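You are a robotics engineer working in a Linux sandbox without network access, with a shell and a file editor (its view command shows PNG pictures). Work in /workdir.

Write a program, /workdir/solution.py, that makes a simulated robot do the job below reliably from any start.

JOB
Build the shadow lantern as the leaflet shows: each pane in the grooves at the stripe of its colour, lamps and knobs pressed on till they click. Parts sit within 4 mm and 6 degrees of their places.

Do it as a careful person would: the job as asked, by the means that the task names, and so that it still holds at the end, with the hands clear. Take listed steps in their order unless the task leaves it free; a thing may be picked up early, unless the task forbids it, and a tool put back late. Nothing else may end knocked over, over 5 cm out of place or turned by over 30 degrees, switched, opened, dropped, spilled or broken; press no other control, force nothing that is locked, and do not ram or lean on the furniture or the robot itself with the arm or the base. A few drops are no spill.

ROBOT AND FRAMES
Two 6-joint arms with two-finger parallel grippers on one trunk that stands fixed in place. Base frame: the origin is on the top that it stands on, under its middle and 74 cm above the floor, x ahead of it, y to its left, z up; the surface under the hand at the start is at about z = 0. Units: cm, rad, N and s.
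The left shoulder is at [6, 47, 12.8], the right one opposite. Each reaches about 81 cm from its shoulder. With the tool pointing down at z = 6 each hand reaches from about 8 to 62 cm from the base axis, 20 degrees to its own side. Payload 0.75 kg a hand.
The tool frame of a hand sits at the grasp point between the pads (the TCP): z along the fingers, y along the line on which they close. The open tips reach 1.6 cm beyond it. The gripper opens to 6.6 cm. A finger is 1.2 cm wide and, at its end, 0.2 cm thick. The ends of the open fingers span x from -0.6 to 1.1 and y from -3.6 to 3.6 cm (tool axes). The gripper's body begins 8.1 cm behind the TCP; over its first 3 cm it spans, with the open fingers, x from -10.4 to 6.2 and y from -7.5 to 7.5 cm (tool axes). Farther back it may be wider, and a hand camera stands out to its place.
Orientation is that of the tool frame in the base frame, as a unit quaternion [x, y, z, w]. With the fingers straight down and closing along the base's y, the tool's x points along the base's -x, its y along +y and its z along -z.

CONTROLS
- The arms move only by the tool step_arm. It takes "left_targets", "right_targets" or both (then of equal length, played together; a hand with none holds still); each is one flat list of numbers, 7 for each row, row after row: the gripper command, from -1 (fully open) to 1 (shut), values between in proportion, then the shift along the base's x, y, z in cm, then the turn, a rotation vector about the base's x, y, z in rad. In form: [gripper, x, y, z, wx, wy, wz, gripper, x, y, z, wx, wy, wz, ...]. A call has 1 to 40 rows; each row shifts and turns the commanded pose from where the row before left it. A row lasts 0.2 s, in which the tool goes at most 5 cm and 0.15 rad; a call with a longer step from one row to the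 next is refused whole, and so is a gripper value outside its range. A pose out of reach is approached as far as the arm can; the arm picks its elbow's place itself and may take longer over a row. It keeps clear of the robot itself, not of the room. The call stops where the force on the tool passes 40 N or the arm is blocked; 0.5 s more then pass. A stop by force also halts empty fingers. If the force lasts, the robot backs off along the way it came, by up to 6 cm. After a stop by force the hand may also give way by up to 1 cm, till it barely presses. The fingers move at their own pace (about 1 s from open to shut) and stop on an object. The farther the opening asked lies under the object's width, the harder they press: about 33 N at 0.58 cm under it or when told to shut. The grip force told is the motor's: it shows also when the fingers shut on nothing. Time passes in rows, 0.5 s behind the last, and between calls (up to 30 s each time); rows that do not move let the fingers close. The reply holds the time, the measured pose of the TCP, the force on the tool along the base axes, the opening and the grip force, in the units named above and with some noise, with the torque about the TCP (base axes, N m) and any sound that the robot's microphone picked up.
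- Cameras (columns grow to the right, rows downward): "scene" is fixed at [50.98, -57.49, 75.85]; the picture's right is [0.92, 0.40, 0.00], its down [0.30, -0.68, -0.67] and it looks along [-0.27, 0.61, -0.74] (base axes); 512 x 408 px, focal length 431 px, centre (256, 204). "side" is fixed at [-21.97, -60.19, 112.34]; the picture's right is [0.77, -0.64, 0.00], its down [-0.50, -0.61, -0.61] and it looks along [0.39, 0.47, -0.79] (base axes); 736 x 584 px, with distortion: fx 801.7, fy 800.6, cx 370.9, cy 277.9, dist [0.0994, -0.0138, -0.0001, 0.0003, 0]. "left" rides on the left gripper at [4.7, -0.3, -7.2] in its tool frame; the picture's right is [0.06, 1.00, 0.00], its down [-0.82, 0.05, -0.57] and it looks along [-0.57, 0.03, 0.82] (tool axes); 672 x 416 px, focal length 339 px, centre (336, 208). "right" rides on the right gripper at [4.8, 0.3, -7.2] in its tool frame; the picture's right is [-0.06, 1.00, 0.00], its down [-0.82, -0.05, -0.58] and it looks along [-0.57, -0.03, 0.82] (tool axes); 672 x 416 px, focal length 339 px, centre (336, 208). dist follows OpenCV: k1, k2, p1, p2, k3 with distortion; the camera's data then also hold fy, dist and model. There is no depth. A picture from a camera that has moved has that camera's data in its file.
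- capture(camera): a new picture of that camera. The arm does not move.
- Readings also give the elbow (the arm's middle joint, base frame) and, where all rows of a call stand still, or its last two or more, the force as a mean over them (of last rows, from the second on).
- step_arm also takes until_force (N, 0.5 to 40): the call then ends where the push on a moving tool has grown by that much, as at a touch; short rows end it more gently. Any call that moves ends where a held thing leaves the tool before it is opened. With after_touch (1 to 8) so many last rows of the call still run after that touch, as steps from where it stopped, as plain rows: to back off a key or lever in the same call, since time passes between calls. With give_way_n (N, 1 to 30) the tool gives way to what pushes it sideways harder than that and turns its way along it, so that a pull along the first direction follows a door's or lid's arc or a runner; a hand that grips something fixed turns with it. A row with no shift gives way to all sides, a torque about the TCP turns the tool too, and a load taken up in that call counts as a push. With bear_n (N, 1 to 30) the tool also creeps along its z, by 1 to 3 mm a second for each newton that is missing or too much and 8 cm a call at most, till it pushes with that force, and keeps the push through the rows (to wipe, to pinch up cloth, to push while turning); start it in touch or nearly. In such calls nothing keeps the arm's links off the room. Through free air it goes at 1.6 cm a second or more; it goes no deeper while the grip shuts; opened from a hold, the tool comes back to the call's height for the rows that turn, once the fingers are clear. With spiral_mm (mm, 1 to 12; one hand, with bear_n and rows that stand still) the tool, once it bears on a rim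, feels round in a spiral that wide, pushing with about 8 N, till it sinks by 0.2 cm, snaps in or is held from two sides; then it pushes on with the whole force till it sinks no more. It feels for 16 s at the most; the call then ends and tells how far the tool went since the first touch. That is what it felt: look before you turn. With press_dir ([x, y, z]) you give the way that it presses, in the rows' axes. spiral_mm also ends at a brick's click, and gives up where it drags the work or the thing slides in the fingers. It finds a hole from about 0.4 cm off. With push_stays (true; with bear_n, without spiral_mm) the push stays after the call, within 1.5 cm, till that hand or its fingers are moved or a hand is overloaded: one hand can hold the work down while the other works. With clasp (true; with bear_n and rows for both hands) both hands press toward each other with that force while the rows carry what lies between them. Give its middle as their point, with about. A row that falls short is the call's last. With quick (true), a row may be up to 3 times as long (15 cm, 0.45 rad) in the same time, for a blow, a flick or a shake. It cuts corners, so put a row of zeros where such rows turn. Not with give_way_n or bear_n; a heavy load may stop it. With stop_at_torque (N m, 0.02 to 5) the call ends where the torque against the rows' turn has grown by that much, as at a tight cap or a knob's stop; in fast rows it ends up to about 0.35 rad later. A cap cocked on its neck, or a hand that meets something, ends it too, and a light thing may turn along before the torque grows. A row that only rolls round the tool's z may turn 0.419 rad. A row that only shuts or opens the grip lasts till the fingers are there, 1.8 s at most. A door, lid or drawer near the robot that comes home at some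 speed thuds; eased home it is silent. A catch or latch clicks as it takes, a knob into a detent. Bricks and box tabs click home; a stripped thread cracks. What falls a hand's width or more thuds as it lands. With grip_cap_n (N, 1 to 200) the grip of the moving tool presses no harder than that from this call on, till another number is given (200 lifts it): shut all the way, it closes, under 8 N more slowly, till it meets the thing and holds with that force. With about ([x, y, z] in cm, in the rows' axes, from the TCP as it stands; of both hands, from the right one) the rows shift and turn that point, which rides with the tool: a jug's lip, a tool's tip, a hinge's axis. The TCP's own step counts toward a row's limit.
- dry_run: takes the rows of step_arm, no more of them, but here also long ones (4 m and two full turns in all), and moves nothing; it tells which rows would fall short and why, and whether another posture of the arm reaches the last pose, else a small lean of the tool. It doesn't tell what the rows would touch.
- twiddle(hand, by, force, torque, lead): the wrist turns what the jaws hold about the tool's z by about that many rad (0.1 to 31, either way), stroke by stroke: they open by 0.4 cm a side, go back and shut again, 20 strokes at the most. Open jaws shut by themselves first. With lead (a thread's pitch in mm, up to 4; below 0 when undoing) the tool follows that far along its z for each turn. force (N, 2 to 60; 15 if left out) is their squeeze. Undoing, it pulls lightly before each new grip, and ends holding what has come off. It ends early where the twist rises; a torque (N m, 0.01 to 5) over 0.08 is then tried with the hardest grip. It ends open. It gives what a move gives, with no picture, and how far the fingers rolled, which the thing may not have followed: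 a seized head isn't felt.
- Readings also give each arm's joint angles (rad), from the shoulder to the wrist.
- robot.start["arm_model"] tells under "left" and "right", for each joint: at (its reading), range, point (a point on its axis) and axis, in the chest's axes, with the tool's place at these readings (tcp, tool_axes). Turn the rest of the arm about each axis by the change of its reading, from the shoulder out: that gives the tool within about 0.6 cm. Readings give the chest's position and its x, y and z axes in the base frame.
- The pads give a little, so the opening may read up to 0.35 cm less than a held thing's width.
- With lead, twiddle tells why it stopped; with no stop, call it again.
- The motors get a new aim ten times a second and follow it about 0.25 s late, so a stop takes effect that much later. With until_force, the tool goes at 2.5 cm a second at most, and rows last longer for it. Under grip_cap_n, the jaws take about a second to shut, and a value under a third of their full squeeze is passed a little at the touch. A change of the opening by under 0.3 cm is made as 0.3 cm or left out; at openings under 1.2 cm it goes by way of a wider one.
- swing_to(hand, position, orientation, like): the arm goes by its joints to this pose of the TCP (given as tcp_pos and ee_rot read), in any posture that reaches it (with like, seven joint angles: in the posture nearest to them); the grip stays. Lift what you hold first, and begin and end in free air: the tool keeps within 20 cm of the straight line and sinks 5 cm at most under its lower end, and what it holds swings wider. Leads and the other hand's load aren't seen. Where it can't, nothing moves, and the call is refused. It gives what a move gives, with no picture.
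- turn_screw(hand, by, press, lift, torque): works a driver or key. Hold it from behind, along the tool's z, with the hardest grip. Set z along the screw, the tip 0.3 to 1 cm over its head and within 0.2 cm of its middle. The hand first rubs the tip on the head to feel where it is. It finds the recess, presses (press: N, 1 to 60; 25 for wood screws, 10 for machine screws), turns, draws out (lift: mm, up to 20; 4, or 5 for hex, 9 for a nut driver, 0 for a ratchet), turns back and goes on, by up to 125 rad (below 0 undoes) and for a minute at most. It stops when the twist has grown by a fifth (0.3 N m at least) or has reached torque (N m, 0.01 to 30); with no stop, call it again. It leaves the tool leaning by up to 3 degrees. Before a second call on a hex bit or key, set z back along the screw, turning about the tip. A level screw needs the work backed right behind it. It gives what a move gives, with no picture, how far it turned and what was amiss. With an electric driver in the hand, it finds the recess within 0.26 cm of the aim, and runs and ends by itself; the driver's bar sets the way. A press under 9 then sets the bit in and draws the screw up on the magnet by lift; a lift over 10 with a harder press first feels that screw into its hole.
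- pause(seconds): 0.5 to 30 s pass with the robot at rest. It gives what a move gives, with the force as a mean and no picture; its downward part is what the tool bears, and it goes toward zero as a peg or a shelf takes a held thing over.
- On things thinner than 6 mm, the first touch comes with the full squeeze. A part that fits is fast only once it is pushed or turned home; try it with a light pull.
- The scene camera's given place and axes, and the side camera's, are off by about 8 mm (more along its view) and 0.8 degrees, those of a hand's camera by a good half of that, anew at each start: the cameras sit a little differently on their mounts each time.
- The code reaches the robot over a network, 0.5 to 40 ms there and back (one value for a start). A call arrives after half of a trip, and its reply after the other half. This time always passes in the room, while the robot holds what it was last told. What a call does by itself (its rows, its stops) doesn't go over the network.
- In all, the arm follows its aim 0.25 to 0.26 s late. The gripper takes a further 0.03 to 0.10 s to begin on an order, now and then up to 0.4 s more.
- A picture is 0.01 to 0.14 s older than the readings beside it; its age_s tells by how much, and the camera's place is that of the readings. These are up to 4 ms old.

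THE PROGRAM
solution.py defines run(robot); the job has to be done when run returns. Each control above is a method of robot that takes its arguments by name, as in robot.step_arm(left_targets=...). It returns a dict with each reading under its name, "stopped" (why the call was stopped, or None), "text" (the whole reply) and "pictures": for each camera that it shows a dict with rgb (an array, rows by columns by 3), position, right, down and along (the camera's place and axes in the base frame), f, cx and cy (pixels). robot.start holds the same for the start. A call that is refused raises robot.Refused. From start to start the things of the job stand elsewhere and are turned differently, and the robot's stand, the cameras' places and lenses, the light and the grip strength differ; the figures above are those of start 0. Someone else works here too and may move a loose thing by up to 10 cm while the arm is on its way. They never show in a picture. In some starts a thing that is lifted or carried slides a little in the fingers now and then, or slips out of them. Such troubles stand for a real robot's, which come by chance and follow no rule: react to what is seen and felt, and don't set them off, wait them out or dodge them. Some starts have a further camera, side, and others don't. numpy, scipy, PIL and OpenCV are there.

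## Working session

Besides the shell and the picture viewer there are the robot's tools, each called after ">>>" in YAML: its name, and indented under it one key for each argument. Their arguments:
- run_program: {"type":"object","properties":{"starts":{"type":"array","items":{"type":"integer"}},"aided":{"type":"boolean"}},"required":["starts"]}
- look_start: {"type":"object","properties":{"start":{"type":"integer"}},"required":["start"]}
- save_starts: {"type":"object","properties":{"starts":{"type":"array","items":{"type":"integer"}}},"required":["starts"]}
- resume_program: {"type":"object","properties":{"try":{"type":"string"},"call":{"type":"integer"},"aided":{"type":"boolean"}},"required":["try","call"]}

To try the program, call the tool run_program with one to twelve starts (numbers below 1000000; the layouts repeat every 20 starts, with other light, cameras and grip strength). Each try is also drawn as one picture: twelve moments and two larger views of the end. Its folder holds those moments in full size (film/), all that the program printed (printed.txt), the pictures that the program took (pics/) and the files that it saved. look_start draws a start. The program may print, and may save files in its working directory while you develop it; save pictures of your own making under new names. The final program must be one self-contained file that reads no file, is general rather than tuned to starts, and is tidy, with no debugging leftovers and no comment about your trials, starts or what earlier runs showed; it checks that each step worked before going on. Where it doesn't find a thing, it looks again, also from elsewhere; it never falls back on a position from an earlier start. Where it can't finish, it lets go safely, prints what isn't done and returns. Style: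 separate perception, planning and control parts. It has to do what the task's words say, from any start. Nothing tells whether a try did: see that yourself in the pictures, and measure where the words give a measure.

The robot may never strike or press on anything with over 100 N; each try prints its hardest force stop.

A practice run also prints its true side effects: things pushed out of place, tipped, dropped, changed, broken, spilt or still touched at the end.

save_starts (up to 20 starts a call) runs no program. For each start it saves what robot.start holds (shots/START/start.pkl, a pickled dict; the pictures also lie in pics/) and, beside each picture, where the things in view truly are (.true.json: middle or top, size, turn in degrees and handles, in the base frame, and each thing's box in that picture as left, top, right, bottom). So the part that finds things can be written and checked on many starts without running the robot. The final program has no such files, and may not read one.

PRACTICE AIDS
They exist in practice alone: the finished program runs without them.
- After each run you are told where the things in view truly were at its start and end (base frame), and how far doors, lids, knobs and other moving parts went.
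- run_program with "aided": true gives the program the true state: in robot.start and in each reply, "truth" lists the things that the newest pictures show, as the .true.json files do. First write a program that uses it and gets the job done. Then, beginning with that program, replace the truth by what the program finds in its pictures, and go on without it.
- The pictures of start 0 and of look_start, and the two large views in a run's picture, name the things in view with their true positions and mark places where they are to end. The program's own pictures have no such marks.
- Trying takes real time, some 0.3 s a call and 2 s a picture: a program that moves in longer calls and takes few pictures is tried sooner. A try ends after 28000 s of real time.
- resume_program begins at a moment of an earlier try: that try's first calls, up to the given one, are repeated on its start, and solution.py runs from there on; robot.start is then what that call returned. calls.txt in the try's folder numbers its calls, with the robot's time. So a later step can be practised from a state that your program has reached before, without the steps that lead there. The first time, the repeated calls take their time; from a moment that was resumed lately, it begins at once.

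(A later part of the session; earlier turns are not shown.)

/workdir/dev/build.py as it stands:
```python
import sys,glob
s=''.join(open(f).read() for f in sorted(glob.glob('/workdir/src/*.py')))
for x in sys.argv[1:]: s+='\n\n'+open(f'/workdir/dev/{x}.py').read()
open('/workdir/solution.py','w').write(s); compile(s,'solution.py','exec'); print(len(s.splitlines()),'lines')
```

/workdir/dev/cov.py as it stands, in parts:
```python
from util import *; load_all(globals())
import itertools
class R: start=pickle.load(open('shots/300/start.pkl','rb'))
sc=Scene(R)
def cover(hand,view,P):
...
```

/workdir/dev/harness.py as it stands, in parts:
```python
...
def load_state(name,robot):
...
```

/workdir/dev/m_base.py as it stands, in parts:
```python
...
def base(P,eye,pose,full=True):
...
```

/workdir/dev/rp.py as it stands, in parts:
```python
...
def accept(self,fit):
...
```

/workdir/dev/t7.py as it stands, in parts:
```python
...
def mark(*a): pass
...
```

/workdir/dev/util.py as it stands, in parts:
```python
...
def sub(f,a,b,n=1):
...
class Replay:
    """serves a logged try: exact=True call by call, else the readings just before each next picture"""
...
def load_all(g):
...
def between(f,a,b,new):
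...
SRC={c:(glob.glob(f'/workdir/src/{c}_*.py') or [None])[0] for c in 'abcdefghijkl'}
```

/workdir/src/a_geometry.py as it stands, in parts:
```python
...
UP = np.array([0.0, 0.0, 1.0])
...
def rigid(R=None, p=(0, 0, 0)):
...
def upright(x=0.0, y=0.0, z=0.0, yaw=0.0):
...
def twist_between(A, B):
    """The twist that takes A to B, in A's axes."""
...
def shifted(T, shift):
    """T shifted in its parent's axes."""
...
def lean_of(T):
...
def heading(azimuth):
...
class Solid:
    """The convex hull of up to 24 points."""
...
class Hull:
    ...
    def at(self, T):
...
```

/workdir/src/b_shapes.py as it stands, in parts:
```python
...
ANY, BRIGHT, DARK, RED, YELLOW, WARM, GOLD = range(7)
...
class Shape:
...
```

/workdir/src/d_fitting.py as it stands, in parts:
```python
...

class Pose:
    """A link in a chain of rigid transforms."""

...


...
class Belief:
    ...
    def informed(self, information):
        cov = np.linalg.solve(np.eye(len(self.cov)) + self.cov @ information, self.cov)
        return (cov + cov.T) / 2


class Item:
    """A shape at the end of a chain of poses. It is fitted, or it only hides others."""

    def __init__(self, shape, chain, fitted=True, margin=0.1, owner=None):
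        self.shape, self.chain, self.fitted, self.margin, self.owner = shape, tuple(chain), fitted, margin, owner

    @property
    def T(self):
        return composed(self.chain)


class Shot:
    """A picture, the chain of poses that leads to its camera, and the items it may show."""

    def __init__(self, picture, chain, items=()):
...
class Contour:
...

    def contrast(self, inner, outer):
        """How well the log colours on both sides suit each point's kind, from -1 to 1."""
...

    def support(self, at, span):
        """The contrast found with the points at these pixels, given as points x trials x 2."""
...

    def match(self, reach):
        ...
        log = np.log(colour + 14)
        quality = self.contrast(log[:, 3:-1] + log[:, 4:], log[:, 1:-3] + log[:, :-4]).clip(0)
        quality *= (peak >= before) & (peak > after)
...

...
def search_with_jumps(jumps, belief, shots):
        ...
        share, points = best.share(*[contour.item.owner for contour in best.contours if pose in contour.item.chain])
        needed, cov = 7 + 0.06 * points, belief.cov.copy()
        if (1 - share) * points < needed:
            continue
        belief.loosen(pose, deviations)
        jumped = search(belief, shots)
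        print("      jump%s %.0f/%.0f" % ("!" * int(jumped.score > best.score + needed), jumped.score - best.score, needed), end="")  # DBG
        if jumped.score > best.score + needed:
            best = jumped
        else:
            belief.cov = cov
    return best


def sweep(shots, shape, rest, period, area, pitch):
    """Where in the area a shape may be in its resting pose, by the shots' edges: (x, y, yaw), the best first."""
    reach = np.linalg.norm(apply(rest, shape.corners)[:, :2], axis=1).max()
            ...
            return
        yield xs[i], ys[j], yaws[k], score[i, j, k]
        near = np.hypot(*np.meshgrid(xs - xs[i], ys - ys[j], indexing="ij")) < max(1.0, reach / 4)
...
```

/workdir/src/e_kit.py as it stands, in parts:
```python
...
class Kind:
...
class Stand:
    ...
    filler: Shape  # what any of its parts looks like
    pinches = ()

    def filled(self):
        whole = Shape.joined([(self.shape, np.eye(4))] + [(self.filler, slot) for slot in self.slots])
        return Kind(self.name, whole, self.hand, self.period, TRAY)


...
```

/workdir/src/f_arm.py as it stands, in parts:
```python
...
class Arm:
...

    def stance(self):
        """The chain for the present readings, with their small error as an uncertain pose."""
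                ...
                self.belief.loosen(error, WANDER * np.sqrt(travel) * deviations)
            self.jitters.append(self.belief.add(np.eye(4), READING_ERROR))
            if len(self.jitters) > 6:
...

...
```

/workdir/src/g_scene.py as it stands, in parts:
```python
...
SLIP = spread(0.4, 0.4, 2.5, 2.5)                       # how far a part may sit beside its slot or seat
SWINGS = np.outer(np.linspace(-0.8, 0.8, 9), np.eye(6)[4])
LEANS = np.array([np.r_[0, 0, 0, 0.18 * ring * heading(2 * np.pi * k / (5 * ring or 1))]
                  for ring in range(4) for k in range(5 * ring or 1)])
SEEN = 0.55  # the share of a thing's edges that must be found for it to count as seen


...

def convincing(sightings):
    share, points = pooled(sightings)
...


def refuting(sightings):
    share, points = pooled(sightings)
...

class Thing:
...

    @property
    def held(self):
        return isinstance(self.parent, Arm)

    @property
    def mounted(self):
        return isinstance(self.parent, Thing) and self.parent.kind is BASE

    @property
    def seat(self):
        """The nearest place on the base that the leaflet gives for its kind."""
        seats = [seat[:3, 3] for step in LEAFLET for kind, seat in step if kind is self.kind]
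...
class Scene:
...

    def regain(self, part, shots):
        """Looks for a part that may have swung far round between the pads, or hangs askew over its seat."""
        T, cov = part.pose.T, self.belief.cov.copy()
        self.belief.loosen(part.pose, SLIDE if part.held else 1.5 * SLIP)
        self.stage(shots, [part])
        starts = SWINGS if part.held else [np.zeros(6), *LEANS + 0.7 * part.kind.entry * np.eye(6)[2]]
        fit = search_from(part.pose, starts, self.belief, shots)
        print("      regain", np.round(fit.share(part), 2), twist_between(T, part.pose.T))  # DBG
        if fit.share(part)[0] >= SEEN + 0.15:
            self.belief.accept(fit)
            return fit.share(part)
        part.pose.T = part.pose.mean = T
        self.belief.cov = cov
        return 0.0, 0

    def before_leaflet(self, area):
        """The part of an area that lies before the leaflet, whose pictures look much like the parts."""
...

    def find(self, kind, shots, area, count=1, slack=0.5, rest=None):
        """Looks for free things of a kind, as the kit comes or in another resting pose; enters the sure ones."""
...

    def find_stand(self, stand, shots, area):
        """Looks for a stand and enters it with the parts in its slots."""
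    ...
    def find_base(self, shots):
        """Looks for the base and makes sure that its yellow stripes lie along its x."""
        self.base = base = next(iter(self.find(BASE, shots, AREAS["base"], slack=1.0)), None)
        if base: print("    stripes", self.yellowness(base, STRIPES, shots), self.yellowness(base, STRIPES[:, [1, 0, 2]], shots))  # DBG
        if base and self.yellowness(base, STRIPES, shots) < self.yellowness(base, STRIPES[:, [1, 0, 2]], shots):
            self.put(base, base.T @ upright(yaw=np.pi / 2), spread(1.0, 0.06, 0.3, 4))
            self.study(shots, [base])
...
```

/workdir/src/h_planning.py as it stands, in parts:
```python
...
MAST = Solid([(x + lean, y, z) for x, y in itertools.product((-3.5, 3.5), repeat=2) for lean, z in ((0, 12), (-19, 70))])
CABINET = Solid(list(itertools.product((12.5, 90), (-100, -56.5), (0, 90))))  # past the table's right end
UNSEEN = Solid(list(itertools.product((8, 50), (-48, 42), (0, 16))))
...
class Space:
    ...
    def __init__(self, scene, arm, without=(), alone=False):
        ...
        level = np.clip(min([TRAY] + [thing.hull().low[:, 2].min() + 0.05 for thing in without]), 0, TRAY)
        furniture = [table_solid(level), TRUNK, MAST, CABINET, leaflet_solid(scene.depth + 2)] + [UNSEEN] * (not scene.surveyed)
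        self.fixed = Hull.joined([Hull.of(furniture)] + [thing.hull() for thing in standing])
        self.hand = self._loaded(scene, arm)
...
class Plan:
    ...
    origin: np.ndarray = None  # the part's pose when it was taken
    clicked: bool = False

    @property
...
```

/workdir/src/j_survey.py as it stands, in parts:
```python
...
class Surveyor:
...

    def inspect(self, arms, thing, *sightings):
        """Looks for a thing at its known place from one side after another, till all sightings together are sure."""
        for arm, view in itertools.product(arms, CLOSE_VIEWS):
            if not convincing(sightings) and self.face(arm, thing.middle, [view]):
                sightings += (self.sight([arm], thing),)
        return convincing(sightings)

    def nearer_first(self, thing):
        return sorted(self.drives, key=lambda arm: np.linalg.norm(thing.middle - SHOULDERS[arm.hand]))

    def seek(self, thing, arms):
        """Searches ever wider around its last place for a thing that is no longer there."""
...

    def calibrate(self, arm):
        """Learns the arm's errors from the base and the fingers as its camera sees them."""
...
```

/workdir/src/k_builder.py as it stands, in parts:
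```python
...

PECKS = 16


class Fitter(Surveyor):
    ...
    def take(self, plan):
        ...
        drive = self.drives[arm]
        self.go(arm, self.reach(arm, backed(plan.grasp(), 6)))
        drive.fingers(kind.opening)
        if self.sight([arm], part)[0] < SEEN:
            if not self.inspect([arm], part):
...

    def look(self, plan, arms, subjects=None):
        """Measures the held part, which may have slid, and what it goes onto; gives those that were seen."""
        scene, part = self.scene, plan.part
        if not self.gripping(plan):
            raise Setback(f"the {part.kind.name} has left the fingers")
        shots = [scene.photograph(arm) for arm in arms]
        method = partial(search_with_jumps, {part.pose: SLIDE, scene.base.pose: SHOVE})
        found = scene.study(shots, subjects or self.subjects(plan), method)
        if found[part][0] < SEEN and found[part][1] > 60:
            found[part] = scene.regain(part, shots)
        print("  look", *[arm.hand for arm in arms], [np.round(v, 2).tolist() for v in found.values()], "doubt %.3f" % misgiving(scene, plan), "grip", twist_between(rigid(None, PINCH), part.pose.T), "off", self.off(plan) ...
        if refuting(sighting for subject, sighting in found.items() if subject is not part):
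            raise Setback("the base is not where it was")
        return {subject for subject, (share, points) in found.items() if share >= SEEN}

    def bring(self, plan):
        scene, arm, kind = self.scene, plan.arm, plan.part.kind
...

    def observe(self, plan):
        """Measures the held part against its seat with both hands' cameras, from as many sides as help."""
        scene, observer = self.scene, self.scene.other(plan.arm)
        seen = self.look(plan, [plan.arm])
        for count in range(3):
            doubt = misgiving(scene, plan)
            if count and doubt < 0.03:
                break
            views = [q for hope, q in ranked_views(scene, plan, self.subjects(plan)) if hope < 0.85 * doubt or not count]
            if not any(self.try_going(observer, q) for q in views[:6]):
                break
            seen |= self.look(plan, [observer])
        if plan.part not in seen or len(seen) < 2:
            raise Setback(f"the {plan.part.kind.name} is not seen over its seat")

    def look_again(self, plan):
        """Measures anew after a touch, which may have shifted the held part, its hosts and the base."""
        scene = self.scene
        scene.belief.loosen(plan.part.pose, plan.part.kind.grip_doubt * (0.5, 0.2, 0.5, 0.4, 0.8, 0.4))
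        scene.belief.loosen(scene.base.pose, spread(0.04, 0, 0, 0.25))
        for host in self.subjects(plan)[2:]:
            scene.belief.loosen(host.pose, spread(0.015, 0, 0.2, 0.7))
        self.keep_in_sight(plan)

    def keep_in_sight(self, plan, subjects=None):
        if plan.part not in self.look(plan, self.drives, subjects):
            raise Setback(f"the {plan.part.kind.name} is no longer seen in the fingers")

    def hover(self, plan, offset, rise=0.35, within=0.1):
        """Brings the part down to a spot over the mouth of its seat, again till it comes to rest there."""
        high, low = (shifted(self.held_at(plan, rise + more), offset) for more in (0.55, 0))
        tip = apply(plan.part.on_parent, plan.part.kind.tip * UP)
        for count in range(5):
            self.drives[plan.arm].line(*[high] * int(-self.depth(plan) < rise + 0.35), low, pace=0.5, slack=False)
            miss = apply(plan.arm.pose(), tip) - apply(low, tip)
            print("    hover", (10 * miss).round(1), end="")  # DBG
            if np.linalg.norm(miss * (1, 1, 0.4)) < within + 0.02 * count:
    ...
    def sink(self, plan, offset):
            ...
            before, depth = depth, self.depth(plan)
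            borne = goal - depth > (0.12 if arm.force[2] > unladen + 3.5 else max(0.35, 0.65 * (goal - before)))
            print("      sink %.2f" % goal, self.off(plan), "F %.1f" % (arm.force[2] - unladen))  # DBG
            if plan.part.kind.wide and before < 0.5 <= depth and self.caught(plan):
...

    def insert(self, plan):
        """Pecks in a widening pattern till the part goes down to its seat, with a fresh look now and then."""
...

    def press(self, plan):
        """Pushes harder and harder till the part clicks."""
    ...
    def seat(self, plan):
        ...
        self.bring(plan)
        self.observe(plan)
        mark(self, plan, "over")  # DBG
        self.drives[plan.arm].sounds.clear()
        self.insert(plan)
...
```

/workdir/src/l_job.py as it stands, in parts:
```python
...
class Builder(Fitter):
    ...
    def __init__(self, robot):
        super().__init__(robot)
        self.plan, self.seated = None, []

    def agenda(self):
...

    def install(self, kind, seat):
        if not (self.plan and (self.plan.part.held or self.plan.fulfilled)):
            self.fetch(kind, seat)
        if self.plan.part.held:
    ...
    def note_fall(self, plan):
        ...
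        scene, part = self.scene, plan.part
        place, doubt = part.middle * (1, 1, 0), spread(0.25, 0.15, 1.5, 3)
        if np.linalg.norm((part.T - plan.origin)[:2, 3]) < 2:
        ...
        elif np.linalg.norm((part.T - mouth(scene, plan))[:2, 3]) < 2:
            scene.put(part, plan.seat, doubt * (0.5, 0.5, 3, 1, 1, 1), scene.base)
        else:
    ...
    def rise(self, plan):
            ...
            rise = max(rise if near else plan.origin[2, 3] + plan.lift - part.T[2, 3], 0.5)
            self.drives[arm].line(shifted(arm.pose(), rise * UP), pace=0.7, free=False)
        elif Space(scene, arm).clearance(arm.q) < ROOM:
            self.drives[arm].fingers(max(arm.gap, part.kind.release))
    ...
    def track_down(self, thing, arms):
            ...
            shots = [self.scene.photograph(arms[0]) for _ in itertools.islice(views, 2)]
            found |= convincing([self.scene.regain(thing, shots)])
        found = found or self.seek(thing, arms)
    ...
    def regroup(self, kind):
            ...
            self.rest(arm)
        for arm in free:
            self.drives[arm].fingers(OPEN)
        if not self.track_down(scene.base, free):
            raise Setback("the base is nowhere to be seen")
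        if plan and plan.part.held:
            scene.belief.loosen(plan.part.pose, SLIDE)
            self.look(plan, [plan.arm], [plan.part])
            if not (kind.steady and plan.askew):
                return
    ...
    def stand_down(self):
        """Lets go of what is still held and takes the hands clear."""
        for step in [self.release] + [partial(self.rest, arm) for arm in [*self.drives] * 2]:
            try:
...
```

```bash
cd /workdir; grep -n " cost " runs/033_start606/out.txt | head -5; awk '/^spindle .* cost/{c++} c>=1' runs/033_start606/out.txt | awk '/== over/{p=1} p' | sed -E 's/( +hover \[[^]]*\])+//; s/ +/ /g; s/ jump [0-9-]+\/[0-9]+//g; s/\[ /[/g' | head -64 | cut -c1-110
```

```text
31:lamp right tilt 10 cost 0.7 [1.76 0.   2.87]
56:lamp right tilt 10 cost 0.7 [-1.76  0.    2.87]
83:spindle right tilt 5 cost 0.0 [0.   0.   0.68]
94:spindle right tilt 0 cost 0.0 [0.   0.   0.68]
194:drum right tilt 0 cost 0.0 [0.   0.   5.08]
 == over call 166 clock 389.7 true [([30.9, -5.4, 9.7], [3.2, 16.1], -47.0, 0)] mine [30.582 -5.62 9.659] base
 peck 0 [0. 0.]
 sink 0.22 [-0.4 -0.5 -1. -2.4 2.2 0.6] F 0.0
 sink 0.40 [-0.5 -0.6 -2.9 -1.4 1.8 0.3] F -0.3
 sink 0.59 [-0.3 -0.5 -4.7 -0.1 0.7 0.4] F -0.1
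 sink 0.77 [0.1 0.2 -5.6 2.3 -0.5 0.4] F 0.7
 sink 0.92 [0.1 0.3 -7.3 3.7 -0.3 0. ] F 0.2
 sink 1.17 [0.3 0.4 -7.6 4.5 -0.7 1.4] F 0.7
 look left right [[0.89, 153.0], [0.98, 639.0]] doubt 0.051 grip [0.182 -0.003 0.295 0.002 0.014 -0. ] off [-0
 sink 0.84 [0.9 -0. -6.6 2.4 -2.5 0. ] F 1.2
 sink 1.05 [0.9 -0.1 -6.8 1.9 -2.3 0. ] F 2.8
 look left right [[0.91, 173.0], [0.98, 657.0]] doubt 0.029 grip [0.183 -0.004 0.301 0.001 0.037 0. ] off [-1.
 peck 1 [-0. 0.]
 sink 0.22 [0.2 -0.2 -1.1 3.2 0.1 1.4] F 0.9
 sink 0.41 [0.1 -0.1 -2.5 3.6 -0.4 1.8] F -1.1
 sink 0.56 [0.4 -0.2 -2.4 2.3 -3.3 0.2] F -2.2
 sink 0.71 [0.5 0.7 -2.9 4.9 -3.4 -0.3] F 0.5
 look left right [[0.93, 177.0], [0.98, 663.0]] doubt 0.028 grip [0.194 -0.004 0.294 0.003 0.055 0. ] off [0.1
 peck 2 [0.1 -0.6]
 sink 0.22 [-0.1 -0.7 -1.1 -0.1 -3.5 1.4] F 0.2
 sink 0.41 [0. -1. -3.3 1.5 -4. -1.6] F 0.6
 sink 0.63 [1.1 1.2 -3.3 9. -6.2 -2.4] F 0.6
 sink 0.78 [-0.9 -1.4 -5.9 3. 1.1 -2.2] F -1.3
 sink 0.94 [0.3 -0. -5.7 7.8 -2.2 -2.5] F -1.8
 look left right [[0.92, 157.0], [0.98, 637.0]] doubt 0.051 grip [0.193 -0.003 0.296 0.003 0.064 0. ] off [0. 
 sink 0.81 [0.1 0.1 -7.3 4. 2. -3.7] F 0.2
 sink 1.16 [0.2 0.1 -9.2 5.5 2. -4.3] F 0.5
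 sink 1.47 [0.4 0.5 -11.6 7.7 -0.6 -5.5] F 0.3
 sink 1.86 [0.6 0.8 -12.6 8.4 -2.8 -4.4] F 2.0
 look left right [[0.9, 183.0], [0.98, 661.0]] doubt 0.028 grip [0.196 -0.004 0.298 0.003 0.084 0. ] off [-1. 
 peck 3 [0.5 0.7]
 sink 0.22 [0.6 2. 0.8 7.5 -0.5 -2.2] F 5.0
 look left right [[0.93, 182.0], [0.97, 670.0]] doubt 0.028 grip [0.199 -0.005 0.289 0.002 0.096 0. ] off [-0.
 peck 4 [-1. -0.2]
 sink 0.22 [-0.4 -0.2 -2.2 5.3 -3.2 -2.1] F -0.1
 sink 0.52 [-0. 0.2 -1.8 6.8 -3.8 -2.5] F -2.2
 sink 0.67 [-0.6 -0.3 -4.2 7.3 -1.9 -3.7] F -0.1
 sink 0.82 [0.2 0.8 -3.2 9.9 -4.3 -3. ] F -1.8
 peck 5 [1. -0.6]
 sink 0.22 [0.6 0.1 0.3 7.6 -2.6 1.4] F 0.3
 sink 0.37 [2.1 1.1 2.7 8.8 -6.2 1.9] F -1.9
 look left right [[0.94, 186.0], [0.98, 669.0]] doubt 0.029 grip [0.186 -0.006 0.315 0.006 0.111 -0. ] off [0.
 peck 6 [-0.3 1.3]
 sink 0.22 [0.2 1.7 0.4 4.4 -1.7 -1.2] F 5.4
 peck 7 [-0.7 -1.3]
 sink 0.22 [0.3 -0.9 -1.4 3.4 -2.9 -2.6] F 0.8
 sink 0.44 [0.3 -1. -2.2 3.7 -3.2 -2.7] F 0.3
 sink 0.59 [-0.1 -1.2 -4.7 3.1 -2.7 -2.3] F 0.5
 sink 0.77 [0.2 -1.4 -6. 4.2 -3.8 -2.6] F -0.5
 sink 0.96 [0.8 0.1 -6. 9.5 -4.8 -2.9] F -2.1
 look left right [[0.93, 163.0], [0.97, 641.0]] doubt 0.050 grip [0.206 -0.006 0.291 0.004 0.122 0. ] off [-0.
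 sink 0.87 [0. -0.5 -8.3 3.1 1. -3.9] F 4.3
 sink 1.34 [1. 0.5 -10.6 7.2 -3.6 -3.1] F 4.4
 look left right [[0.9, 188.0], [0.98, 665.0]] doubt 0.027 grip [0.217 -0.006 0.264 0.002 0.14 0. ] off [-1. -
 peck 8 [1.5 0.5]
 sink 0.22 [1.6 2. 0.9 6.7 -3.5 -0.9] F 6.4
 peck 9 [-1.6 0.6]
 sink 0.22 [-0.9 2.2 1.1 8.6 -3.5 -1.3] F 6.3
 look left right [[0.93, 195.0], [0.98, 660.0]] doubt 0.027 grip [0.212 -0.005 0.267 0.001 0.162 0. ] off [-1.
 peck 10 [0.8 -1.6]
 sink 0.22 [0.2 -1.7 -0.7 4.7 0.6 -0.2] F -0.8
 sink 0.37 [0.4 -1.5 -0.7 4.7 -0.5 0.2] F -2.0
 sink 0.52 [1.1 -0.4 -1.9 8.2 -3.9 -0.4] F -0.7
 sink 0.67 [1. -0.6 -3.5 8.2 -4.1 -0.3] F -0.6
```

```bash
cd /workdir; dev/p - <<'EOF'
from util import *; load_all(globals())
st,log=pickle.load(open('runs/033_start604/log.pkl','rb'))
for n in (996,1008,1009,1013): r=log[n-1][3]; print(n,log[n-1][1],r.get('left_tcp_pos'),read_joints(r,'left') if 'left_tcp_pos' in r else '')
print(JOINT_LOW,JOINT_HIGH)
# colours of knobs: ln R - ln B just inside the outline, in close looks and at the seat
import io,contextlib
for run in ('030_start416','030_start417','032_start501','032_start505','032_start510','032_start514','032_start519','033_start602','033_start615'):
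    r=Replay(run); text=open(f'runs/{run}/out.txt').read(); out=[]
    for m in list(re.finditer(r'== over call (\d+)',text))[-2:]:
        c=int(m.group(1)); job,plan=load_state(f'runs/{run}/s{c}.pkl',r); sc=job.scene
        if plan.part.kind is not KNOB: continue
        r.k=c-1; s=sc.photograph(sc.arms[list(r.log[c-1][3]['pictures'])[0]]); sc.stage([s],[plan.part]); cs=contours_of([s])
        if cs: k=cs[0]; L=sample(s.log,(k.pixel+2.5*k.normal)[None])[0]; out.append(np.percentile(L[:,0]-L[:,2],[5,25,50]).round(2).tolist())
    im=s.log; print(run,out,'image',np.percentile(im[...,0]-im[...,2],[25,50,75]).round(2))
EOF
```

```text
996 capture None 
1008 capture None 
1009 step_arm [24.23, -11.12, 18.17] [-1.285  0.826  0.46   0.054  1.549  0.021]
1013 step_arm [13.2, 18.26, 25.75] [-1.335 -0.523  2.042  0.016  1.127  0.019]
[-2.9  -1.7   0.5  -2.    0.25 -2.9 ] [1.78 1.17 2.8  2.   2.1  2.9 ]
030_start416 [[0.96, 1.09, 1.16], [0.97, 1.05, 1.41]] image [0.17 0.29 0.5 ]
030_start417 [[0.55, 0.95, 0.99], [0.91, 1.15, 1.25]] image [0.1  0.22 0.46]
032_start501 [[1.03, 1.13, 1.24], [0.86, 0.99, 1.18]] image [0.05 0.16 0.35]
032_start505 [[1.15, 1.26, 1.31], [1.0, 1.3, 1.41]] image [0.19 0.33 0.56]
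032_start510 [[1.06, 1.18, 1.24], [0.95, 1.1, 1.27]] image [0.2  0.3  0.53]
032_start514 [[1.02, 1.15, 1.25], [0.88, 1.0, 1.03]] image [0.1  0.22 0.5 ]
032_start519 [[0.83, 1.15, 1.28], [1.03, 1.12, 1.23]] image [0.1  0.21 0.46]
033_start602 [[1.03, 1.14, 1.22], [1.07, 1.19, 1.34]] image [0.13 0.23 0.51]
033_start615 [[1.04, 1.19, 1.25], [0.73, 0.91, 1.12]] image [0.1  0.23 0.43]
```

View /workdir/start0/pics/000_side.png

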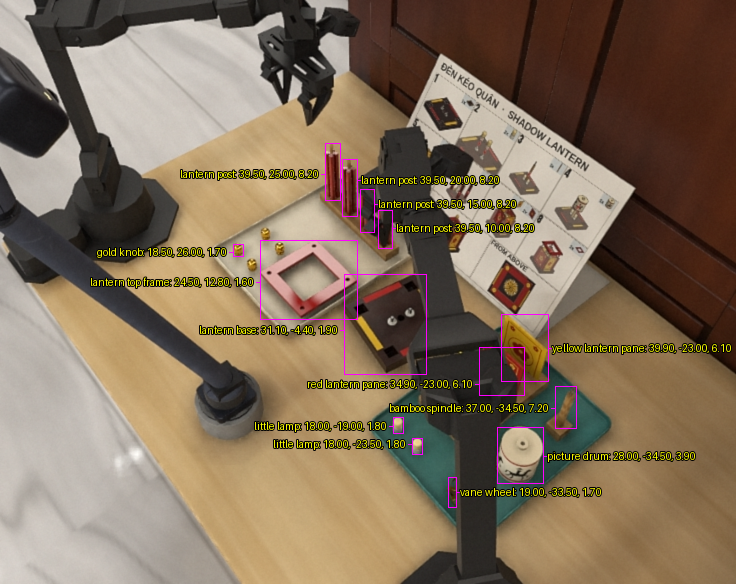

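```bash
cd /workdir; cat dev/t7.py; cat dev/final.py; cat dev/t8.py | head -30
```

```text
from util import *; load_all(globals())
import time,traceback
exec(open('dev/t3.py').read().split("if __name__")[0].split('\n',1)[1])
# kinematic rehearsal of the whole job: perfect arms, no pictures
def mark(*a): pass
def _play(self,legs,free,slack=True):
    self.arm.q=legs[-1][-1]; self.rows=getattr(self,'rows',0)+sum(map(len,legs))
Drive._play=_play; Drive._anchor=Drive.learn=lambda s:None; Drive.relax=lambda s:None
def _push(s,*a): s.sounds.append('snap')
Drive.push=_push
def _fingers(s,gap,squeeze=200): s.arm.gap=gap or CUR.width-.1
Drive.fingers=_fingers
Scene.photograph=lambda s,arm: s._shot(arm.lens,arm,{e:e.stance() for e in s.arms.values()})
def _study(s,shots,subjects,method=None):
    s.stage(shots,subjects); b=s.belief; I=np.zeros_like(b.cov); n={t:0 for t in subjects}
    for c in contours_of(shots):
        link=b.sensitivity(c.shot.chain,c.item.chain); I+=link.T@c.evidence(np.full(len(c),.8))[0]@link; n[c.item.owner]+=len(c)
    b.cov=b.informed(I); return {t:(1.0*(k>0),k) for t,k in n.items()}
Scene.study=_study
def rehearse(n,verbose=False):
    global CUR
    sc=true_scene(n); job=Builder(sc.robot); job.scene=sc; arms=list(sc.arms.values()); job.drives={a:Drive(None,a,arms) for a in arms}
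    out=[]; so=sys.stdout; t0=time.time()
    for a in arms: job.rest(a); sc.study([sc.photograph(a)],[sc.base,a])
    for kind,seat in job.agenda():
        CUR=kind; buf=_io.StringIO(); sys.stdout=buf
        try:
            job.plan=None; job.install(kind,seat); d=re.findall(r'doubt ([\d.]+)',buf.getvalue()); out.append(f"{kind.name[:2]}{len(d)}:{d[-1][1:4]}"+'!'*buf.getvalue().count('no way'))
        except Setback as e:
            out.append(f'[{kind.name}: {e} @{[f.name for f in traceback.extract_tb(e.__traceback__)][2:4]}]')
            if verbose: sys.stdout=so; print(buf.getvalue()); return job
            part=next((t for a in arms for t in sc.on(a)),None) or next(t for t in sc.things if t.kind is kind and t.parent is not sc.base)
            sc.put(part,seat,spread(.05,.05,.2,.3),sc.base); job.seated.append(part)
            for a in arms: a.q=viewpoint(a,job.site(),0,28,43)
        sys.stdout=so
        if os.environ.get('V'): print(*[l for l in buf.getvalue().splitlines() if re.search(os.environ['V'],l)],sep='\n')
    print(n,sc.base.T[:2,3],round(np.degrees(yaw_of(sc.base.T))),' '.join(out),round(time.time()-t0),flush=True)
if __name__=='__main__':
    for n in map(int,sys.argv[1:]): rehearse(n)
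import glob,re,ast,builtins
out=[]
for l in ''.join(open(f).read() for f in sorted(glob.glob('/workdir/src/*.py'))).split('\n'):
    if l.endswith('# DBG'): continue
    m=re.match(r'(\s*).*  # ALT (.*)',l)
    out.append(m.group(1)+m.group(2) if m else l)
s=re.sub(r'\n{4,}','\n\n\n','\n'.join(out))
open('/workdir/solution.py','w').write(s); tree=ast.parse(s); print(len(s.splitlines()),'lines')
g={}; exec(compile(s,'solution.py','exec'),g)
import symtable
def walk(t):
    for y in t.get_symbols():
        if y.is_global() and y.is_referenced() and y.get_name() not in g and not hasattr(builtins,y.get_name()): print('undefined',y.get_name(),t.get_name())
        if t.get_type()=='function' and y.is_local() and not y.is_referenced() and not y.is_parameter() and y.get_name()!='_' and not any(y.get_name() in [z.get_name() for z in c.get_symbols()] for c in kids(t)): print('unused local',y.get_name(),t.get_name())
    for c in t.get_children(): walk(c)
def kids(t): return [k for c in t.get_children() for k in [c]+kids(c)]
walk(symtable.symtable(s,'s','exec'))
words=re.findall(r'\w+',s)
for n in ast.walk(tree):
    names=[n.name] if isinstance(n,(ast.FunctionDef,ast.ClassDef)) else [x.id for t in n.targets for x in ast.walk(t) if isinstance(x,ast.Name) and x.id.isupper()] if isinstance(n,ast.Assign) else [a.asname or a.name for a in n.names] if isinstance(n,(ast.Import,ast.ImportFrom)) else []
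    for x in names:
        if words.count(x)<2 and not x.startswith('__') and x!='run': print('never used',x)
print('long lines',sum(len(l)>120 for l in s.split('\n')))
from v1 import *
import time
r=Replay('032_start517'); job,plan=load_state('runs/032_start517/s177.pkl',r); sc=job.scene
sc.put(plan.part, plan.seat, spread(0.04, 0.15, 0.2, 0), sc.base)
caps=[i for i in sorted(r.file) if 185<i<207]; shots=[]
for i in caps:
    j=i
    while r.log[j][1]=='capture': j-=1
    for a in sc.arms.values(): a.read(r.log[j][3])
    r.k=i; cam=r.log[i][2]['camera']; s=sc.photograph(sc.arms[cam]); shots.append(s); sc.study([s],[sc.base],search)
    if len(shots)>=2:
        T,cov=plan.part.pose.T,sc.belief.cov.copy(); means=[p.mean for p in sc.belief.poses]
        t=time.time(); print(i,cam,sc.regain(plan.part,shots[-int(sys.argv[1]):]),plan.part.middle-sc.base.T[:3,3],np.degrees(lean_of(plan.part.T)),time.time()-t)
        for p,m in zip(sc.belief.poses,means): p.T=p.mean=m
        plan.part.pose.T=plan.part.pose.mean=T; sc.belief.cov=cov
```

```bash
cd /workdir; dev/p - <<'EOF'
from util import *
a,d,e,f,g,h,j,k,l=(SRC[c] for c in 'adefghjkl')
sub(a,"import itertools\nfrom dataclasses import dataclass, replace","import itertools\nfrom contextlib import contextmanager\nfrom dataclasses import dataclass, field, replace")
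# ---- belief
sub(d,'''        return (cov + cov.T) / 2

''','''        return (cov + cov.T) / 2

    def remember(self):
        return {pose: pose.mean for pose in self.poses}, self.cov.copy()

    def recall(self, memory):
        """Forgets what has since been learnt about the poses in a memory; newer ones stay as they are."""
        means, cov = memory
        kept = [pose for pose in means if pose in self.poses]
        then = np.concatenate([6 * list(means).index(pose) + np.arange(6) for pose in kept])
        now = np.concatenate([self._span(pose) for pose in kept])
        self.cov[now] = self.cov[:, now] = 0
        self.cov[np.ix_(now, now)] = cov[np.ix_(then, then)]
        for pose in kept:
            pose.T = pose.mean = means[pose]

''')
between(d,"    def contrast(self","    def support(",'''    def contrast(self, inner, outer, gain=1.5):
        """How well the log colours on both sides suit each point's kind, from -1 to 1."""
        change, weights, gold = inner - outer, CONTRASTS[self.kind], self.kind == GOLD
        signed, loose = (change @ weights[:, :3, None])[..., 0], weights[:, 3] > 0
        signed[loose] = np.maximum(signed[loose], weights[loose, 3:] * np.linalg.norm(change[loose], axis=-1))
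        signed[gold] *= np.clip((inner[gold] @ (1, 0, -1) - 0.35) / 0.3, 0, 1)
        return np.tanh(signed * gain)

''')
sub(d,"self.contrast(log[:, 3:-1] + log[:, 4:], log[:, 1:-3] + log[:, :-4]).clip(0)","self.contrast((log[:, 3:-1] + log[:, 4:]) / 2, (log[:, 1:-3] + log[:, :-4]) / 2, 3).clip(0)")
between(d,"        needed, cov = 7","def sweep(",'''        needed, cov = 7 + 0.06 * points, belief.cov.copy()
        if (1 - share) * points < needed and best.strain < JUMP_STRAIN:
            continue
        belief.loosen(pose, deviations)
        jumped = search(belief, shots)
        gain = jumped.score - best.score
        print("      jump%s %.0f/%.0f" % ("!" * int(gain > needed or min(gain, best.strain - jumped.strain) > JUMP_STRAIN), gain, needed), end="")  # DBG
        if gain > needed or min(gain, best.strain - jumped.strain) > JUMP_STRAIN:
            best = jumped
        else:
            belief.cov = cov
    return best


''')
sub(d,"class Pose:","JUMP_STRAIN = 15  # the chi-square beyond which a correction speaks for a jump\n\n\nclass Pose:")
sub(e,"    pinches = ()\n","    pinches, rest = (), TRAY\n")
sub(e,"self.period, TRAY)","self.period, self.rest)")
# ---- arm
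between(f,"    def stance(self)","            self.jitters.append",'''    def wander(self, travel):
        for error, deviations in zip(self.errors, LINK_ERRORS):
            self.belief.loosen(error, WANDER * np.sqrt(travel) * deviations)

    def stance(self):
        """The chain for the present readings, with their small error as an uncertain pose."""
        travel = np.abs(self.q - self.noted[0]).max() if self.noted else 0
        if not self.noted or travel > 0.0025:
            self.wander(travel)
''')
# ---- scene
sub(g,'''SEEN = 0.55  # the share of a thing's edges that must be found for it to count as seen
''','''SEEN = 0.55   # the share of a thing's edges that must be found where it is expected
CLEAR = 0.63  # and where it is searched for
''')
sub(g,"SWINGS = ","ROUGH = spread(0.5, 0.06, 0.3, 2)                       # how well a sweep places what stands as the kit comes\nSWINGS = ")
between(g,"def convincing(","def refuting(",'''def convincing(sightings, least_share=SEEN, least_points=30):
    share, points = pooled(sightings)
    return points >= least_points and share >= least_share


''')
sub(g,'''    @property
    def seat(self):''','''    @property
    def loose(self):
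        return self.parent is None and bool(self.kind.pinches)

    @property
    def unrest(self):
        """How far it may be from a guessed place after a move or a fall."""
        return spread(0.5, 0.5, 5, 4) if self.kind.pinches else spread(0.5, 0.2, 1, 3)

    @property
    def seat(self):''')
between(g,"    def regain(","    def before_leaflet",'''    def regain(self, part, shots):
        """Looks for a part that may have swung far between the pads, or hangs askew over its seat; says if found."""
        memory = self.belief.remember()
        self.belief.loosen(part.pose, SLIDE if part.held else 1.5 * SLIP)
        self.stage(shots, [part])
        starts = SWINGS if part.held else [np.zeros(6), *LEANS + 0.7 * part.kind.entry * np.eye(6)[2]]
        fit = search_from(part.pose, starts, self.belief, shots)
        print("      regain", np.round(fit.share(part), 2), twist_between(memory[0][part.pose], part.pose.T))  # DBG
        found = convincing([fit.share(part)], SEEN + 0.15)
        if found:
            self.belief.accept(fit)
        else:
            self.belief.recall(memory)
        return found

''')
between(g,"    def find(self","    def find_stand",'''    def find(self, kind, shots, area, count=1, doubt=ROUGH, rest=None, least_points=25):
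        """Looks for free things of a kind, as the kit comes or in another resting pose; enters the sure ones."""
        self.stage(shots, ())
        doubt = doubt * (1, 1, 1, 1, 1, bool(kind.period))
        rest, found = upright(z=kind.rest) if rest is None else rest, []
        pitch = 0.3 if np.ptp(kind.shape.corners, axis=0).max() < 4 else 0.45
        for x, y, yaw in sweep(shots, kind.shape, rest, kind.period, area, pitch):
            if len(found) < count and self.vacant(kind.shape.hull.at(upright(x, y, 0, yaw) @ rest)):
                thing = self.put(Thing(kind), upright(x, y, 0, yaw), doubt, None, rest)
                sighting = self.study(shots, [thing], search)[thing]
                print("   ", kind.name, np.round([x, y], 1), np.round(sighting, 2))  # DBG
                if convincing([sighting], CLEAR, least_points):
                    found.append(thing)
                else:
                    self.forget(thing)
        return found

    @contextmanager
    def without(self, thing):
        """Takes a thing and all that is on it out of the scene for a while; nothing learnt meanwhile stays."""
        things, memory = self.things, self.belief.remember()
        self.things = [other for other in things if thing not in (other, other.parent)]
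        yield
        for double in set(self.things) - set(things):
            self.forget(double)
        self.things = things
        self.belief.recall(memory)

    def guesses(self, thing, shots, reach):
        """Doubles of a thing that was moved or fell, at places near its last one; the likeliest first."""
        kind, load = thing.kind, [(part.shape, part.on_parent) for part in self.on(thing)]
        shape = Shape.joined([(thing.shape, np.eye(4))] + load)
        ways = [(upright(z=(kind.rest + TRAY / 2) / 2), 2 * np.pi if load else kind.period)]
        if kind.pinches and kind.width < shape.corners[:, 2].max():
            ways.append((upright(z=TRAY / 2) @ kind.lying, 2 * np.pi))
        area, found = self.before_leaflet([(middle - reach, middle + reach) for middle in thing.middle[:2]]), {}
        for rest, period in ways:
            with self.without(thing):
                likeness = Kind(kind.name, shape, kind.hand, period, 0)
                found.update(self.study(shots, self.find(likeness, shots, area, 2, thing.unrest, rest, 12)))
        return sorted(found, key=found.get, reverse=True)

    def relocate(self, thing, double, shots):
        """Enters a thing at its double's place if the shots bear that out; says whether they do."""
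        with self.without(thing):
            self.put(double, double.pose.T, thing.unrest, None, double.offset.T)
            sighting = self.study(shots, [double], search)[double]
        print("    relocate", thing.kind.name, np.round(sighting, 2), double.middle, round(np.degrees(lean_of(double.T))))  # DBG
        found = convincing([sighting], CLEAR, 40)
        if found:
            self.put(thing, double.pose.T, 0.6 * thing.unrest, None, double.offset.T)
        return found

''')
sub(d,"yield xs[i], ys[j], yaws[k], score[i, j, k]","yield xs[i], ys[j], yaws[k]")
sub(g,'''AREAS["base"], slack=1.0)''','''AREAS["base"], doubt=BASE_DOUBT)''')
sub(g,"base.T @ upright(yaw=np.pi / 2), spread(1.0, 0.06, 0.3, 4))","base.T @ upright(yaw=np.pi / 2), BASE_DOUBT)")
sub(g,"SWINGS = ","BASE_DOUBT = spread(1.0, 0.06, 0.3, 4)                  # the same before the arms' errors are known\nSWINGS = ")
# ---- planning
sub(h,"CABINET = ","TURRETS = [Solid(list(itertools.product((x - 5, x + 5), (y - 5, y + 5), (0, 16)))) for x, y, _ in SHOULDERS.values()]\nCABINET = ")
sub(h,'''        furniture = [table_solid(level), TRUNK, MAST, CABINET, leaflet_solid(scene.depth + 2)] + [UNSEEN] * (not scene.surveyed)
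''','''        furniture = [table_solid(level), leaflet_solid(scene.depth + 2), TRUNK, MAST, *TURRETS, CABINET]
        furniture += [UNSEEN] * (not scene.surveyed)
''')
sub(h,"    clicked: bool = False\n","    views: list = field(default_factory=list)  # the other arm's postures from which it has been measured\n    clicked: bool = False\n")
# ---- survey
between(j,"    def inspect(","    def nearer_first",'''    def inspect(self, arms, thing, *sightings):
        """Looks for a thing at its known place from one side after another, till all sightings together are sure."""
        bar = (CLEAR, 55) if thing.loose else (SEEN, 30)
        for arm, view in itertools.product(arms, CLOSE_VIEWS):
            if not convincing(sightings, *bar) and self.face(arm, thing.middle, [view]):
                sightings += (self.sight([arm], thing),)
        return convincing(sightings, *bar)

''')
between(j,"    def seek(","    def calibrate",'''    def overlook(self, arm, places):
        """Shots of these places from high up, each from two sides."""
        return [self.scene.photograph(arm) for swing, tilt in ((25, 8), (-25, 18)) for place in places
                if self.face(arm, place, [(swing, tilt, 35), (0, tilt + 10, 40), (2 * swing, 0, 33)])]

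    def seek(self, thing, arms):
        """Searches ever wider around its last place for a thing that is no longer there."""
        scene, place = self.scene, thing.middle * (1, 1, 0)
        scene.surveyed = False
        try:
            for reach, arm in itertools.product((12, 20), arms):
                way = reach * heading(bearing(arm, place))
                shots = self.overlook(arm, [place + share * way for share in (-0.6, 0, 0.6)])
                found = any(scene.relocate(thing, double, shots + self.overlook(arm, [double.middle]))
                            for double in scene.guesses(thing, shots, reach)[:3])
                self.rest(arm)
                if found:
                    return True
            return False
        finally:
            scene.surveyed = True

''')
# ---- fitter
sub(k,"PECKS = 16\n","PECKS = (4, 6, 10)  # how often a part is lowered after each measurement from new sides\n")
sub(k,'''            self.go(arm, self.reach(arm, backed(plan.grasp(), 6)))
        self.approach''','''            self.go(arm, self.reach(arm, backed(plan.grasp(), 6)))
            self.sight([arm], part)
        self.approach''')
between(k,"    def look(self","    def bring(",'''    def look(self, plan, arms, subjects=None):
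        """Measures the held part, which may have slid, and what it goes onto; gives their sightings."""
        scene, part = self.scene, plan.part
        if not self.gripping(plan):
            raise Setback(f"the {part.kind.name} has left the fingers")
        shots, subjects = [scene.photograph(arm) for arm in arms], subjects or self.subjects(plan)
        found = scene.study(shots, subjects, partial(search_with_jumps, {part.pose: SLIDE, scene.base.pose: SHOVE}))
        if found[part][0] < SEEN and found[part][1] > 60 and scene.regain(part, shots):
            found[part] = SEEN, found[part][1]
        print("  look", *[arm.hand for arm in arms], [np.round(v, 2).tolist() for v in found.values()], "doubt %.3f" % misgiving(scene, plan), "grip", twist_between(rigid(None, PINCH), part.pose.T), "off", self.off(plan))  # DBG
        if refuting(sighting for subject, sighting in found.items() if subject is not part):
            raise Setback("the base is not where it was")
        return found

''')
between(k,"    def observe(","    def hover(",'''    def observe(self, plan):
        """Measures the held part against its seat with both hands' cameras, from as many sides as help."""
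        scene, observer, part = self.scene, self.scene.other(plan.arm), plan.part
        looks = [self.look(plan, [plan.arm])]
        for count in range(3):
            doubt = misgiving(scene, plan)
            if count and doubt < 0.03:
                break
            ranked = ranked_views(scene, plan, self.subjects(plan))
            views = [q for hope, q in ranked if hope < 0.85 * doubt or not count]
            views.sort(key=lambda q: any(np.abs(q - used).max() < 0.25 for used in plan.views))
            if not any(self.try_going(observer, q) for q in views[:6]):
                break
            plan.views.append(observer.q)
            looks.append(self.look(plan, [observer]))
        seen = {subject for found in looks for subject, (share, _) in found.items() if share >= SEEN}
        if part not in seen or len(seen) < 2 or refuting(found[part] for found in looks):
            raise Setback(f"the {part.kind.name} is not seen over its seat")

    def unsettle(self, plan, much=1.0):
        """Allows for touches, which may have shifted the held part, its hosts and the base."""
        belief = self.scene.belief
        belief.loosen(plan.part.pose, much * plan.part.kind.grip_doubt * (0.5, 0.2, 0.5, 0.4, 0.8, 0.4))
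        belief.loosen(self.scene.base.pose, much * spread(0.04, 0, 0, 0.25))
        for host in self.subjects(plan)[2:]:
            belief.loosen(host.pose, much * spread(0.015, 0, 0.2, 0.7))

    def keep_in_sight(self, plan, subjects=None):
        if self.look(plan, self.drives, subjects)[plan.part][0] < SEEN:
            raise Setback(f"the {plan.part.kind.name} is no longer seen in the fingers")

    def look_again(self, plan):
        self.unsettle(plan)
        self.keep_in_sight(plan)

''')
sub(k,'''            borne = goal - depth > (0.12 if arm.force[2] > unladen + 3.5 else max(0.35, 0.65 * (goal - before)))
''','''            pressing = arm.force[2] > unladen + 3.5 and (depth < 0.2 or depth < before + 0.08)
            borne = goal - depth > (0.12 if pressing else 0.35 if depth < 0.2 else 0.62)
''')
between(k,"    def insert(","    def press(",'''    def peck(self, plan, pecks):
        """Lowers the part in a widening pattern, with a fresh look now and then; says whether it went home."""
        kind, drive, jammed = plan.part.kind, self.drives[plan.arm], False
        if kind.perch > 2:
            self.hover(plan, np.zeros(3), kind.perch - 0.4, 0.18)
        for count in range(pecks):
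            if jammed or count and count % (2 if kind.lever > 3 else 3) == 0:
                drive.line(self.held_at(plan, 1.0), pace=0.5, free=not jammed)
                self.look_again(plan)
            offset = 0.06 * np.sqrt(max(0, count - 1)) * heading(2.4 * (count + pecks))
            print("   peck", count, (10 * offset[:2]).round(1), end="")  # DBG
            self.hover(plan, offset)
            left = self.sink(plan, offset)
            jammed = kind.home < left < kind.entry - 0.35
            if jammed:
                drive.relax()
                self.look_again(plan)
                left = self.sink(plan, 0 * offset)
            if left < kind.home:
                return True
            if kind.steady and plan.askew:
                raise Setback(f"the {kind.name} has slid in the fingers")
        return False

    def insert(self, plan):
        """Measures and pecks in rounds till the part is down at its seat."""
        for pecks in PECKS:
            self.observe(plan)
            mark(self, plan, "over")  # DBG
            if self.peck(plan, pecks):
                return
            self.drives[plan.arm].line(self.held_at(plan, plan.part.kind.perch), pace=0.5, free=False)
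            self.unsettle(plan, 2)
            plan.arm.wander(1)
        raise Setback(f"the {plan.part.kind.name} does not find its seat")

''')
sub(k,'''        self.observe(plan)
        mark(self, plan, "over")  # DBG
        self.drives[plan.arm].sounds.clear()''','''        self.drives[plan.arm].sounds.clear()''')
# ---- job
sub(l,"        self.plan, self.seated = None, []\n","        self.plan, self.seated, self.memory = None, [], None\n")
sub(l,'''    def install(self, kind, seat):
''','''    def install(self, kind, seat):
        self.memory = self.scene.belief.remember()
''')
sub(l,"place, doubt = part.middle * (1, 1, 0), spread(0.25, 0.15, 1.5, 3)","place, doubt = part.middle * (1, 1, 0), 0.6 * part.unrest")
sub(l,"doubt * (0.5, 0.5, 3, 1, 1, 1)","doubt * (0.4, 0.4, 1.5, 0.5, 0.5, 1)")
sub(l,'''            self.drives[arm].line(shifted(arm.pose(), rise * UP), pace=0.7, free=False)
''','''            inward = -heading(bearing(arm, part.middle))
            ways = (shifted(arm.pose(), rise * (UP + share * inward)) for share in (0, 0.3, 0.8))
            self.drives[arm].line(arm.pose(self.reach(arm, *ways)), pace=0.7, free=False)
''')
sub(l,"found |= convincing([self.scene.regain(thing, shots)])","found |= self.scene.regain(thing, shots)")
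sub(l,'''        for arm in free:
            self.drives[arm].fingers(OPEN)
''','''        for arm in free:
            self.drives[arm].fingers(OPEN)
        scene.belief.recall(self.memory)
        for arm in self.drives:
            arm.wander(3)
''')
sub(l,"if not (kind.steady and plan.askew):","if not (kind in LOOSE and plan.askew):")
sub(l,'''        for step in [self.release] + [partial(self.rest, arm) for arm in [*self.drives] * 2]:''','''        for step in [self.release, *(partial(self.rest, arm) for arm in self.drives)] * 2:''')
EOF
python3 dev/build.py harness x_exp; (dev/p dev/t7.py 0 1 2 3 4 5 6 7 8 9 > /tmp/t7a.txt 2>&1 & dev/p dev/t7.py 10 11 12 13 14 15 16 17 18 19 > /tmp/t7b.txt 2>&1; wait); cat /tmp/t7a.txt /tmp/t7b.txt | cut -c1-220
```

```text
2380 lines
0 [31.1 -4.4] 171 la3:.02 la3:.02 sp3:.02 dr4:.06 va5:.06 po4:.03 po4:.02! po3:.03 po3:.02 re5:.07 ye5:.08 ye5:.06 re5:.08 to4:.04 kn3:.04 kn3:.04 kn3:.04 kn3:.04 28
1 [19.8 -4.7] -4 la3:.02 la3:.02 sp3:.02 dr4:.07 va5:.06 po4:.02 po4:.03 po3:.02 po3:.03 re5:.07 ye5:.06 ye5:.07 re5:.06 to5:.04 kn3:.04 kn3:.04 kn3:.04 kn3:.04 30
2 [25.2 -3.9] -95 la3:.02 la3:.02 sp3:.02 dr4:.06 va5:.07 po4:.03 po3:.03 po3:.02 po2:.04 ye5:.08 re5:.04 re5:.04 ye5:.07 to5:.04 kn4:.03 kn4:.04 kn3:.04 kn3:.05!! 33
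3 [36.1 -0.7] 0 la3:.02 la3:.02 sp3:.02 dr4:.07 va5:.06 po5:.02 po4:.03 po3:.03 po3:.02 re6:.07 ye5:.06 ye5:.04 re5:.08 to5:.05 kn3:.04 kn3:.04 kn3:.04 kn3:.04 28
4 [19.1 -6.3] -92 la3:.02 la3:.02 sp3:.02 dr4:.07 va5:.07 po4:.02 po4:.03 po3:.02 po3:.02 ye5:.07 re5:.04 re5:.05 ye5:.05 to5:.04 kn4:.03 kn3:.05 kn3:.04 kn3:.05 32
5 [20.4 -4.9] -89 la3:.02 la3:.02 sp3:.02 dr4:.07 va5:.07 po4:.03 po3:.03 po3:.02 po3:.03 ye5:.07 re5:.04 re5:.05 ye5:.05 to5:.04 kn3:.05 kn3:.05 kn3:.04 kn3:.05 33
6 [30.9 -5.6] -178 la3:.02 la3:.02 sp3:.02 dr4:.06 va6:.06 po5:.02 po4:.02 po3:.03 po3:.02 re5:.08 ye5:.05 ye5:.04 re5:.07 to5:.04 kn3:.04 kn3:.04 kn3:.04 kn3:.04 33
7 [25.9 -4.1] -85 la3:.02 la3:.02 sp3:.02 dr4:.07 va5:.07 po5:.03 po3:.04!! po3:.02 po3:.02! ye5:.07 re5:.04 re5:.04 ye5:.07 to4:.04 kn3:.04 kn3:.05 kn3:.04 kn4:.03! 37
8 [30.6  0.2] -8 la3:.02 la3:.02 sp3:.02 dr4:.06 va5:.07 po4:.03 po3:.02 po3:.02 po3:.02 re5:.07 ye5:.04 ye5:.04 re5:.08 to4:.04 kn3:.04 kn3:.04 kn3:.04!!!! kn3:.04 32
9 [24.5 -5. ] -8 la3:.02 la3:.02 sp3:.02 dr4:.07 va5:.07 po4:.02 po4:.03 po3:.02 po3:.02 re5:.08 ye5:.07 ye5:.07 re5:.07 to5:.04 kn3:.04 kn3:.04 kn3:.04 kn4:.04! 31
10 [27.  -5.2] -96 la3:.02 la3:.02 sp3:.02 dr4:.06 va6:.06 po4:.03 po3:.04!! po3:.03 po3:.02! ye5:.08! re5:.05 re5:.05 ye5:.07 to5:.04 kn4:.03 kn4:.04 kn3:.04 kn3:.04 33
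11 [22.1 -0.6] -98 la3:.02 la3:.02 sp3:.02 dr4:.06 va5:.07 po3:.03 po3:.02 po3:.03 po3:.02 ye5:.05 re5:.04 re5:.04 ye5:.07 to5:.04 kn4:.04 kn3:.06 kn3:.05 kn3:.05 32
12 [28.1 -4.3] -102 la3:.02 la3:.02 sp3:.02 dr4:.07 va6:.06 po5:.02! po3:.05!!!! po3:.03 po2:.04 ye5:.07 re5:.08 re5:.08 ye5:.08 to5:.05! kn4:.03 kn3:.05 kn3:.04 kn3:.04 35
13 [21.  -5.6] -80 la3:.02 la3:.02 sp3:.02 dr4:.07 va5:.06 po4:.03 po4:.03 po2:.03 po3:.02 ye5:.07 re5:.06 re5:.07 ye5:.05 to4:.04 kn3:.04 kn4:.04 kn3:.04 kn3:.04 31
14 [25.2 -1.2] -90 la3:.02 la3:.02 sp3:.02 dr4:.06 va5:.07 po4:.02 po3:.02 po3:.03 po3:.02 ye5:.07 re5:.04 re5:.04 ye5:.07 to5:.04 kn3:.04 kn4:.04 kn3:.04 kn3:.04 34
15 [19.3 -4.7] -96 la3:.02 la3:.02 sp3:.02 dr4:.07 va5:.07 po4:.02 po4:.03 po3:.02 po3:.03 ye5:.07 re5:.04 re5:.04 ye5:.06 to4:.04 kn4:.04 kn3:.05 kn3:.04 kn3:.05 34
16 [22.3 -0.4] -18 la3:.02 la3:.02 sp3:.02 dr4:.06 va5:.07 po4:.03 po3:.02 po3:.03 po3:.02 re5:.06 ye5:.08 ye5:.06 re5:.05 to4:.04 kn3:.04 kn3:.04 kn3:.05 kn3:.05 30
17 [16.1  0.5] -83 la3:.02 la3:.02 sp3:.02 dr4:.07 va5:.06 po3:.02 po3:.02 po3:.04 po3:.02 ye5:.11 re5:.04 re5:.05 ye5:.06 to5:.04 kn4:.05!!! kn4:.05 kn3:.04 kn3:.04 38
18 [22.9 -5.7] -95 la3:.02 la3:.02 sp3:.02 dr4:.07 va5:.07 po5:.02 po4:.03 po3:.02 po3:.02 ye5:.07 re5:.04 re5:.04 ye5:.06 to5:.04 kn4:.03 kn4:.04 kn3:.04 kn3:.05 31
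19 [31.  -0.2] 94 la3:.02 la3:.02 sp3:.02 dr4:.07 va5:.06 po5:.03 po4:.02 po3:.02 po3:.02 ye5:.05 re5:.05 re5:.04 ye5:.07 to5:.06 kn3:.05 kn3:.04 kn4:.05 kn3:.04 29
```

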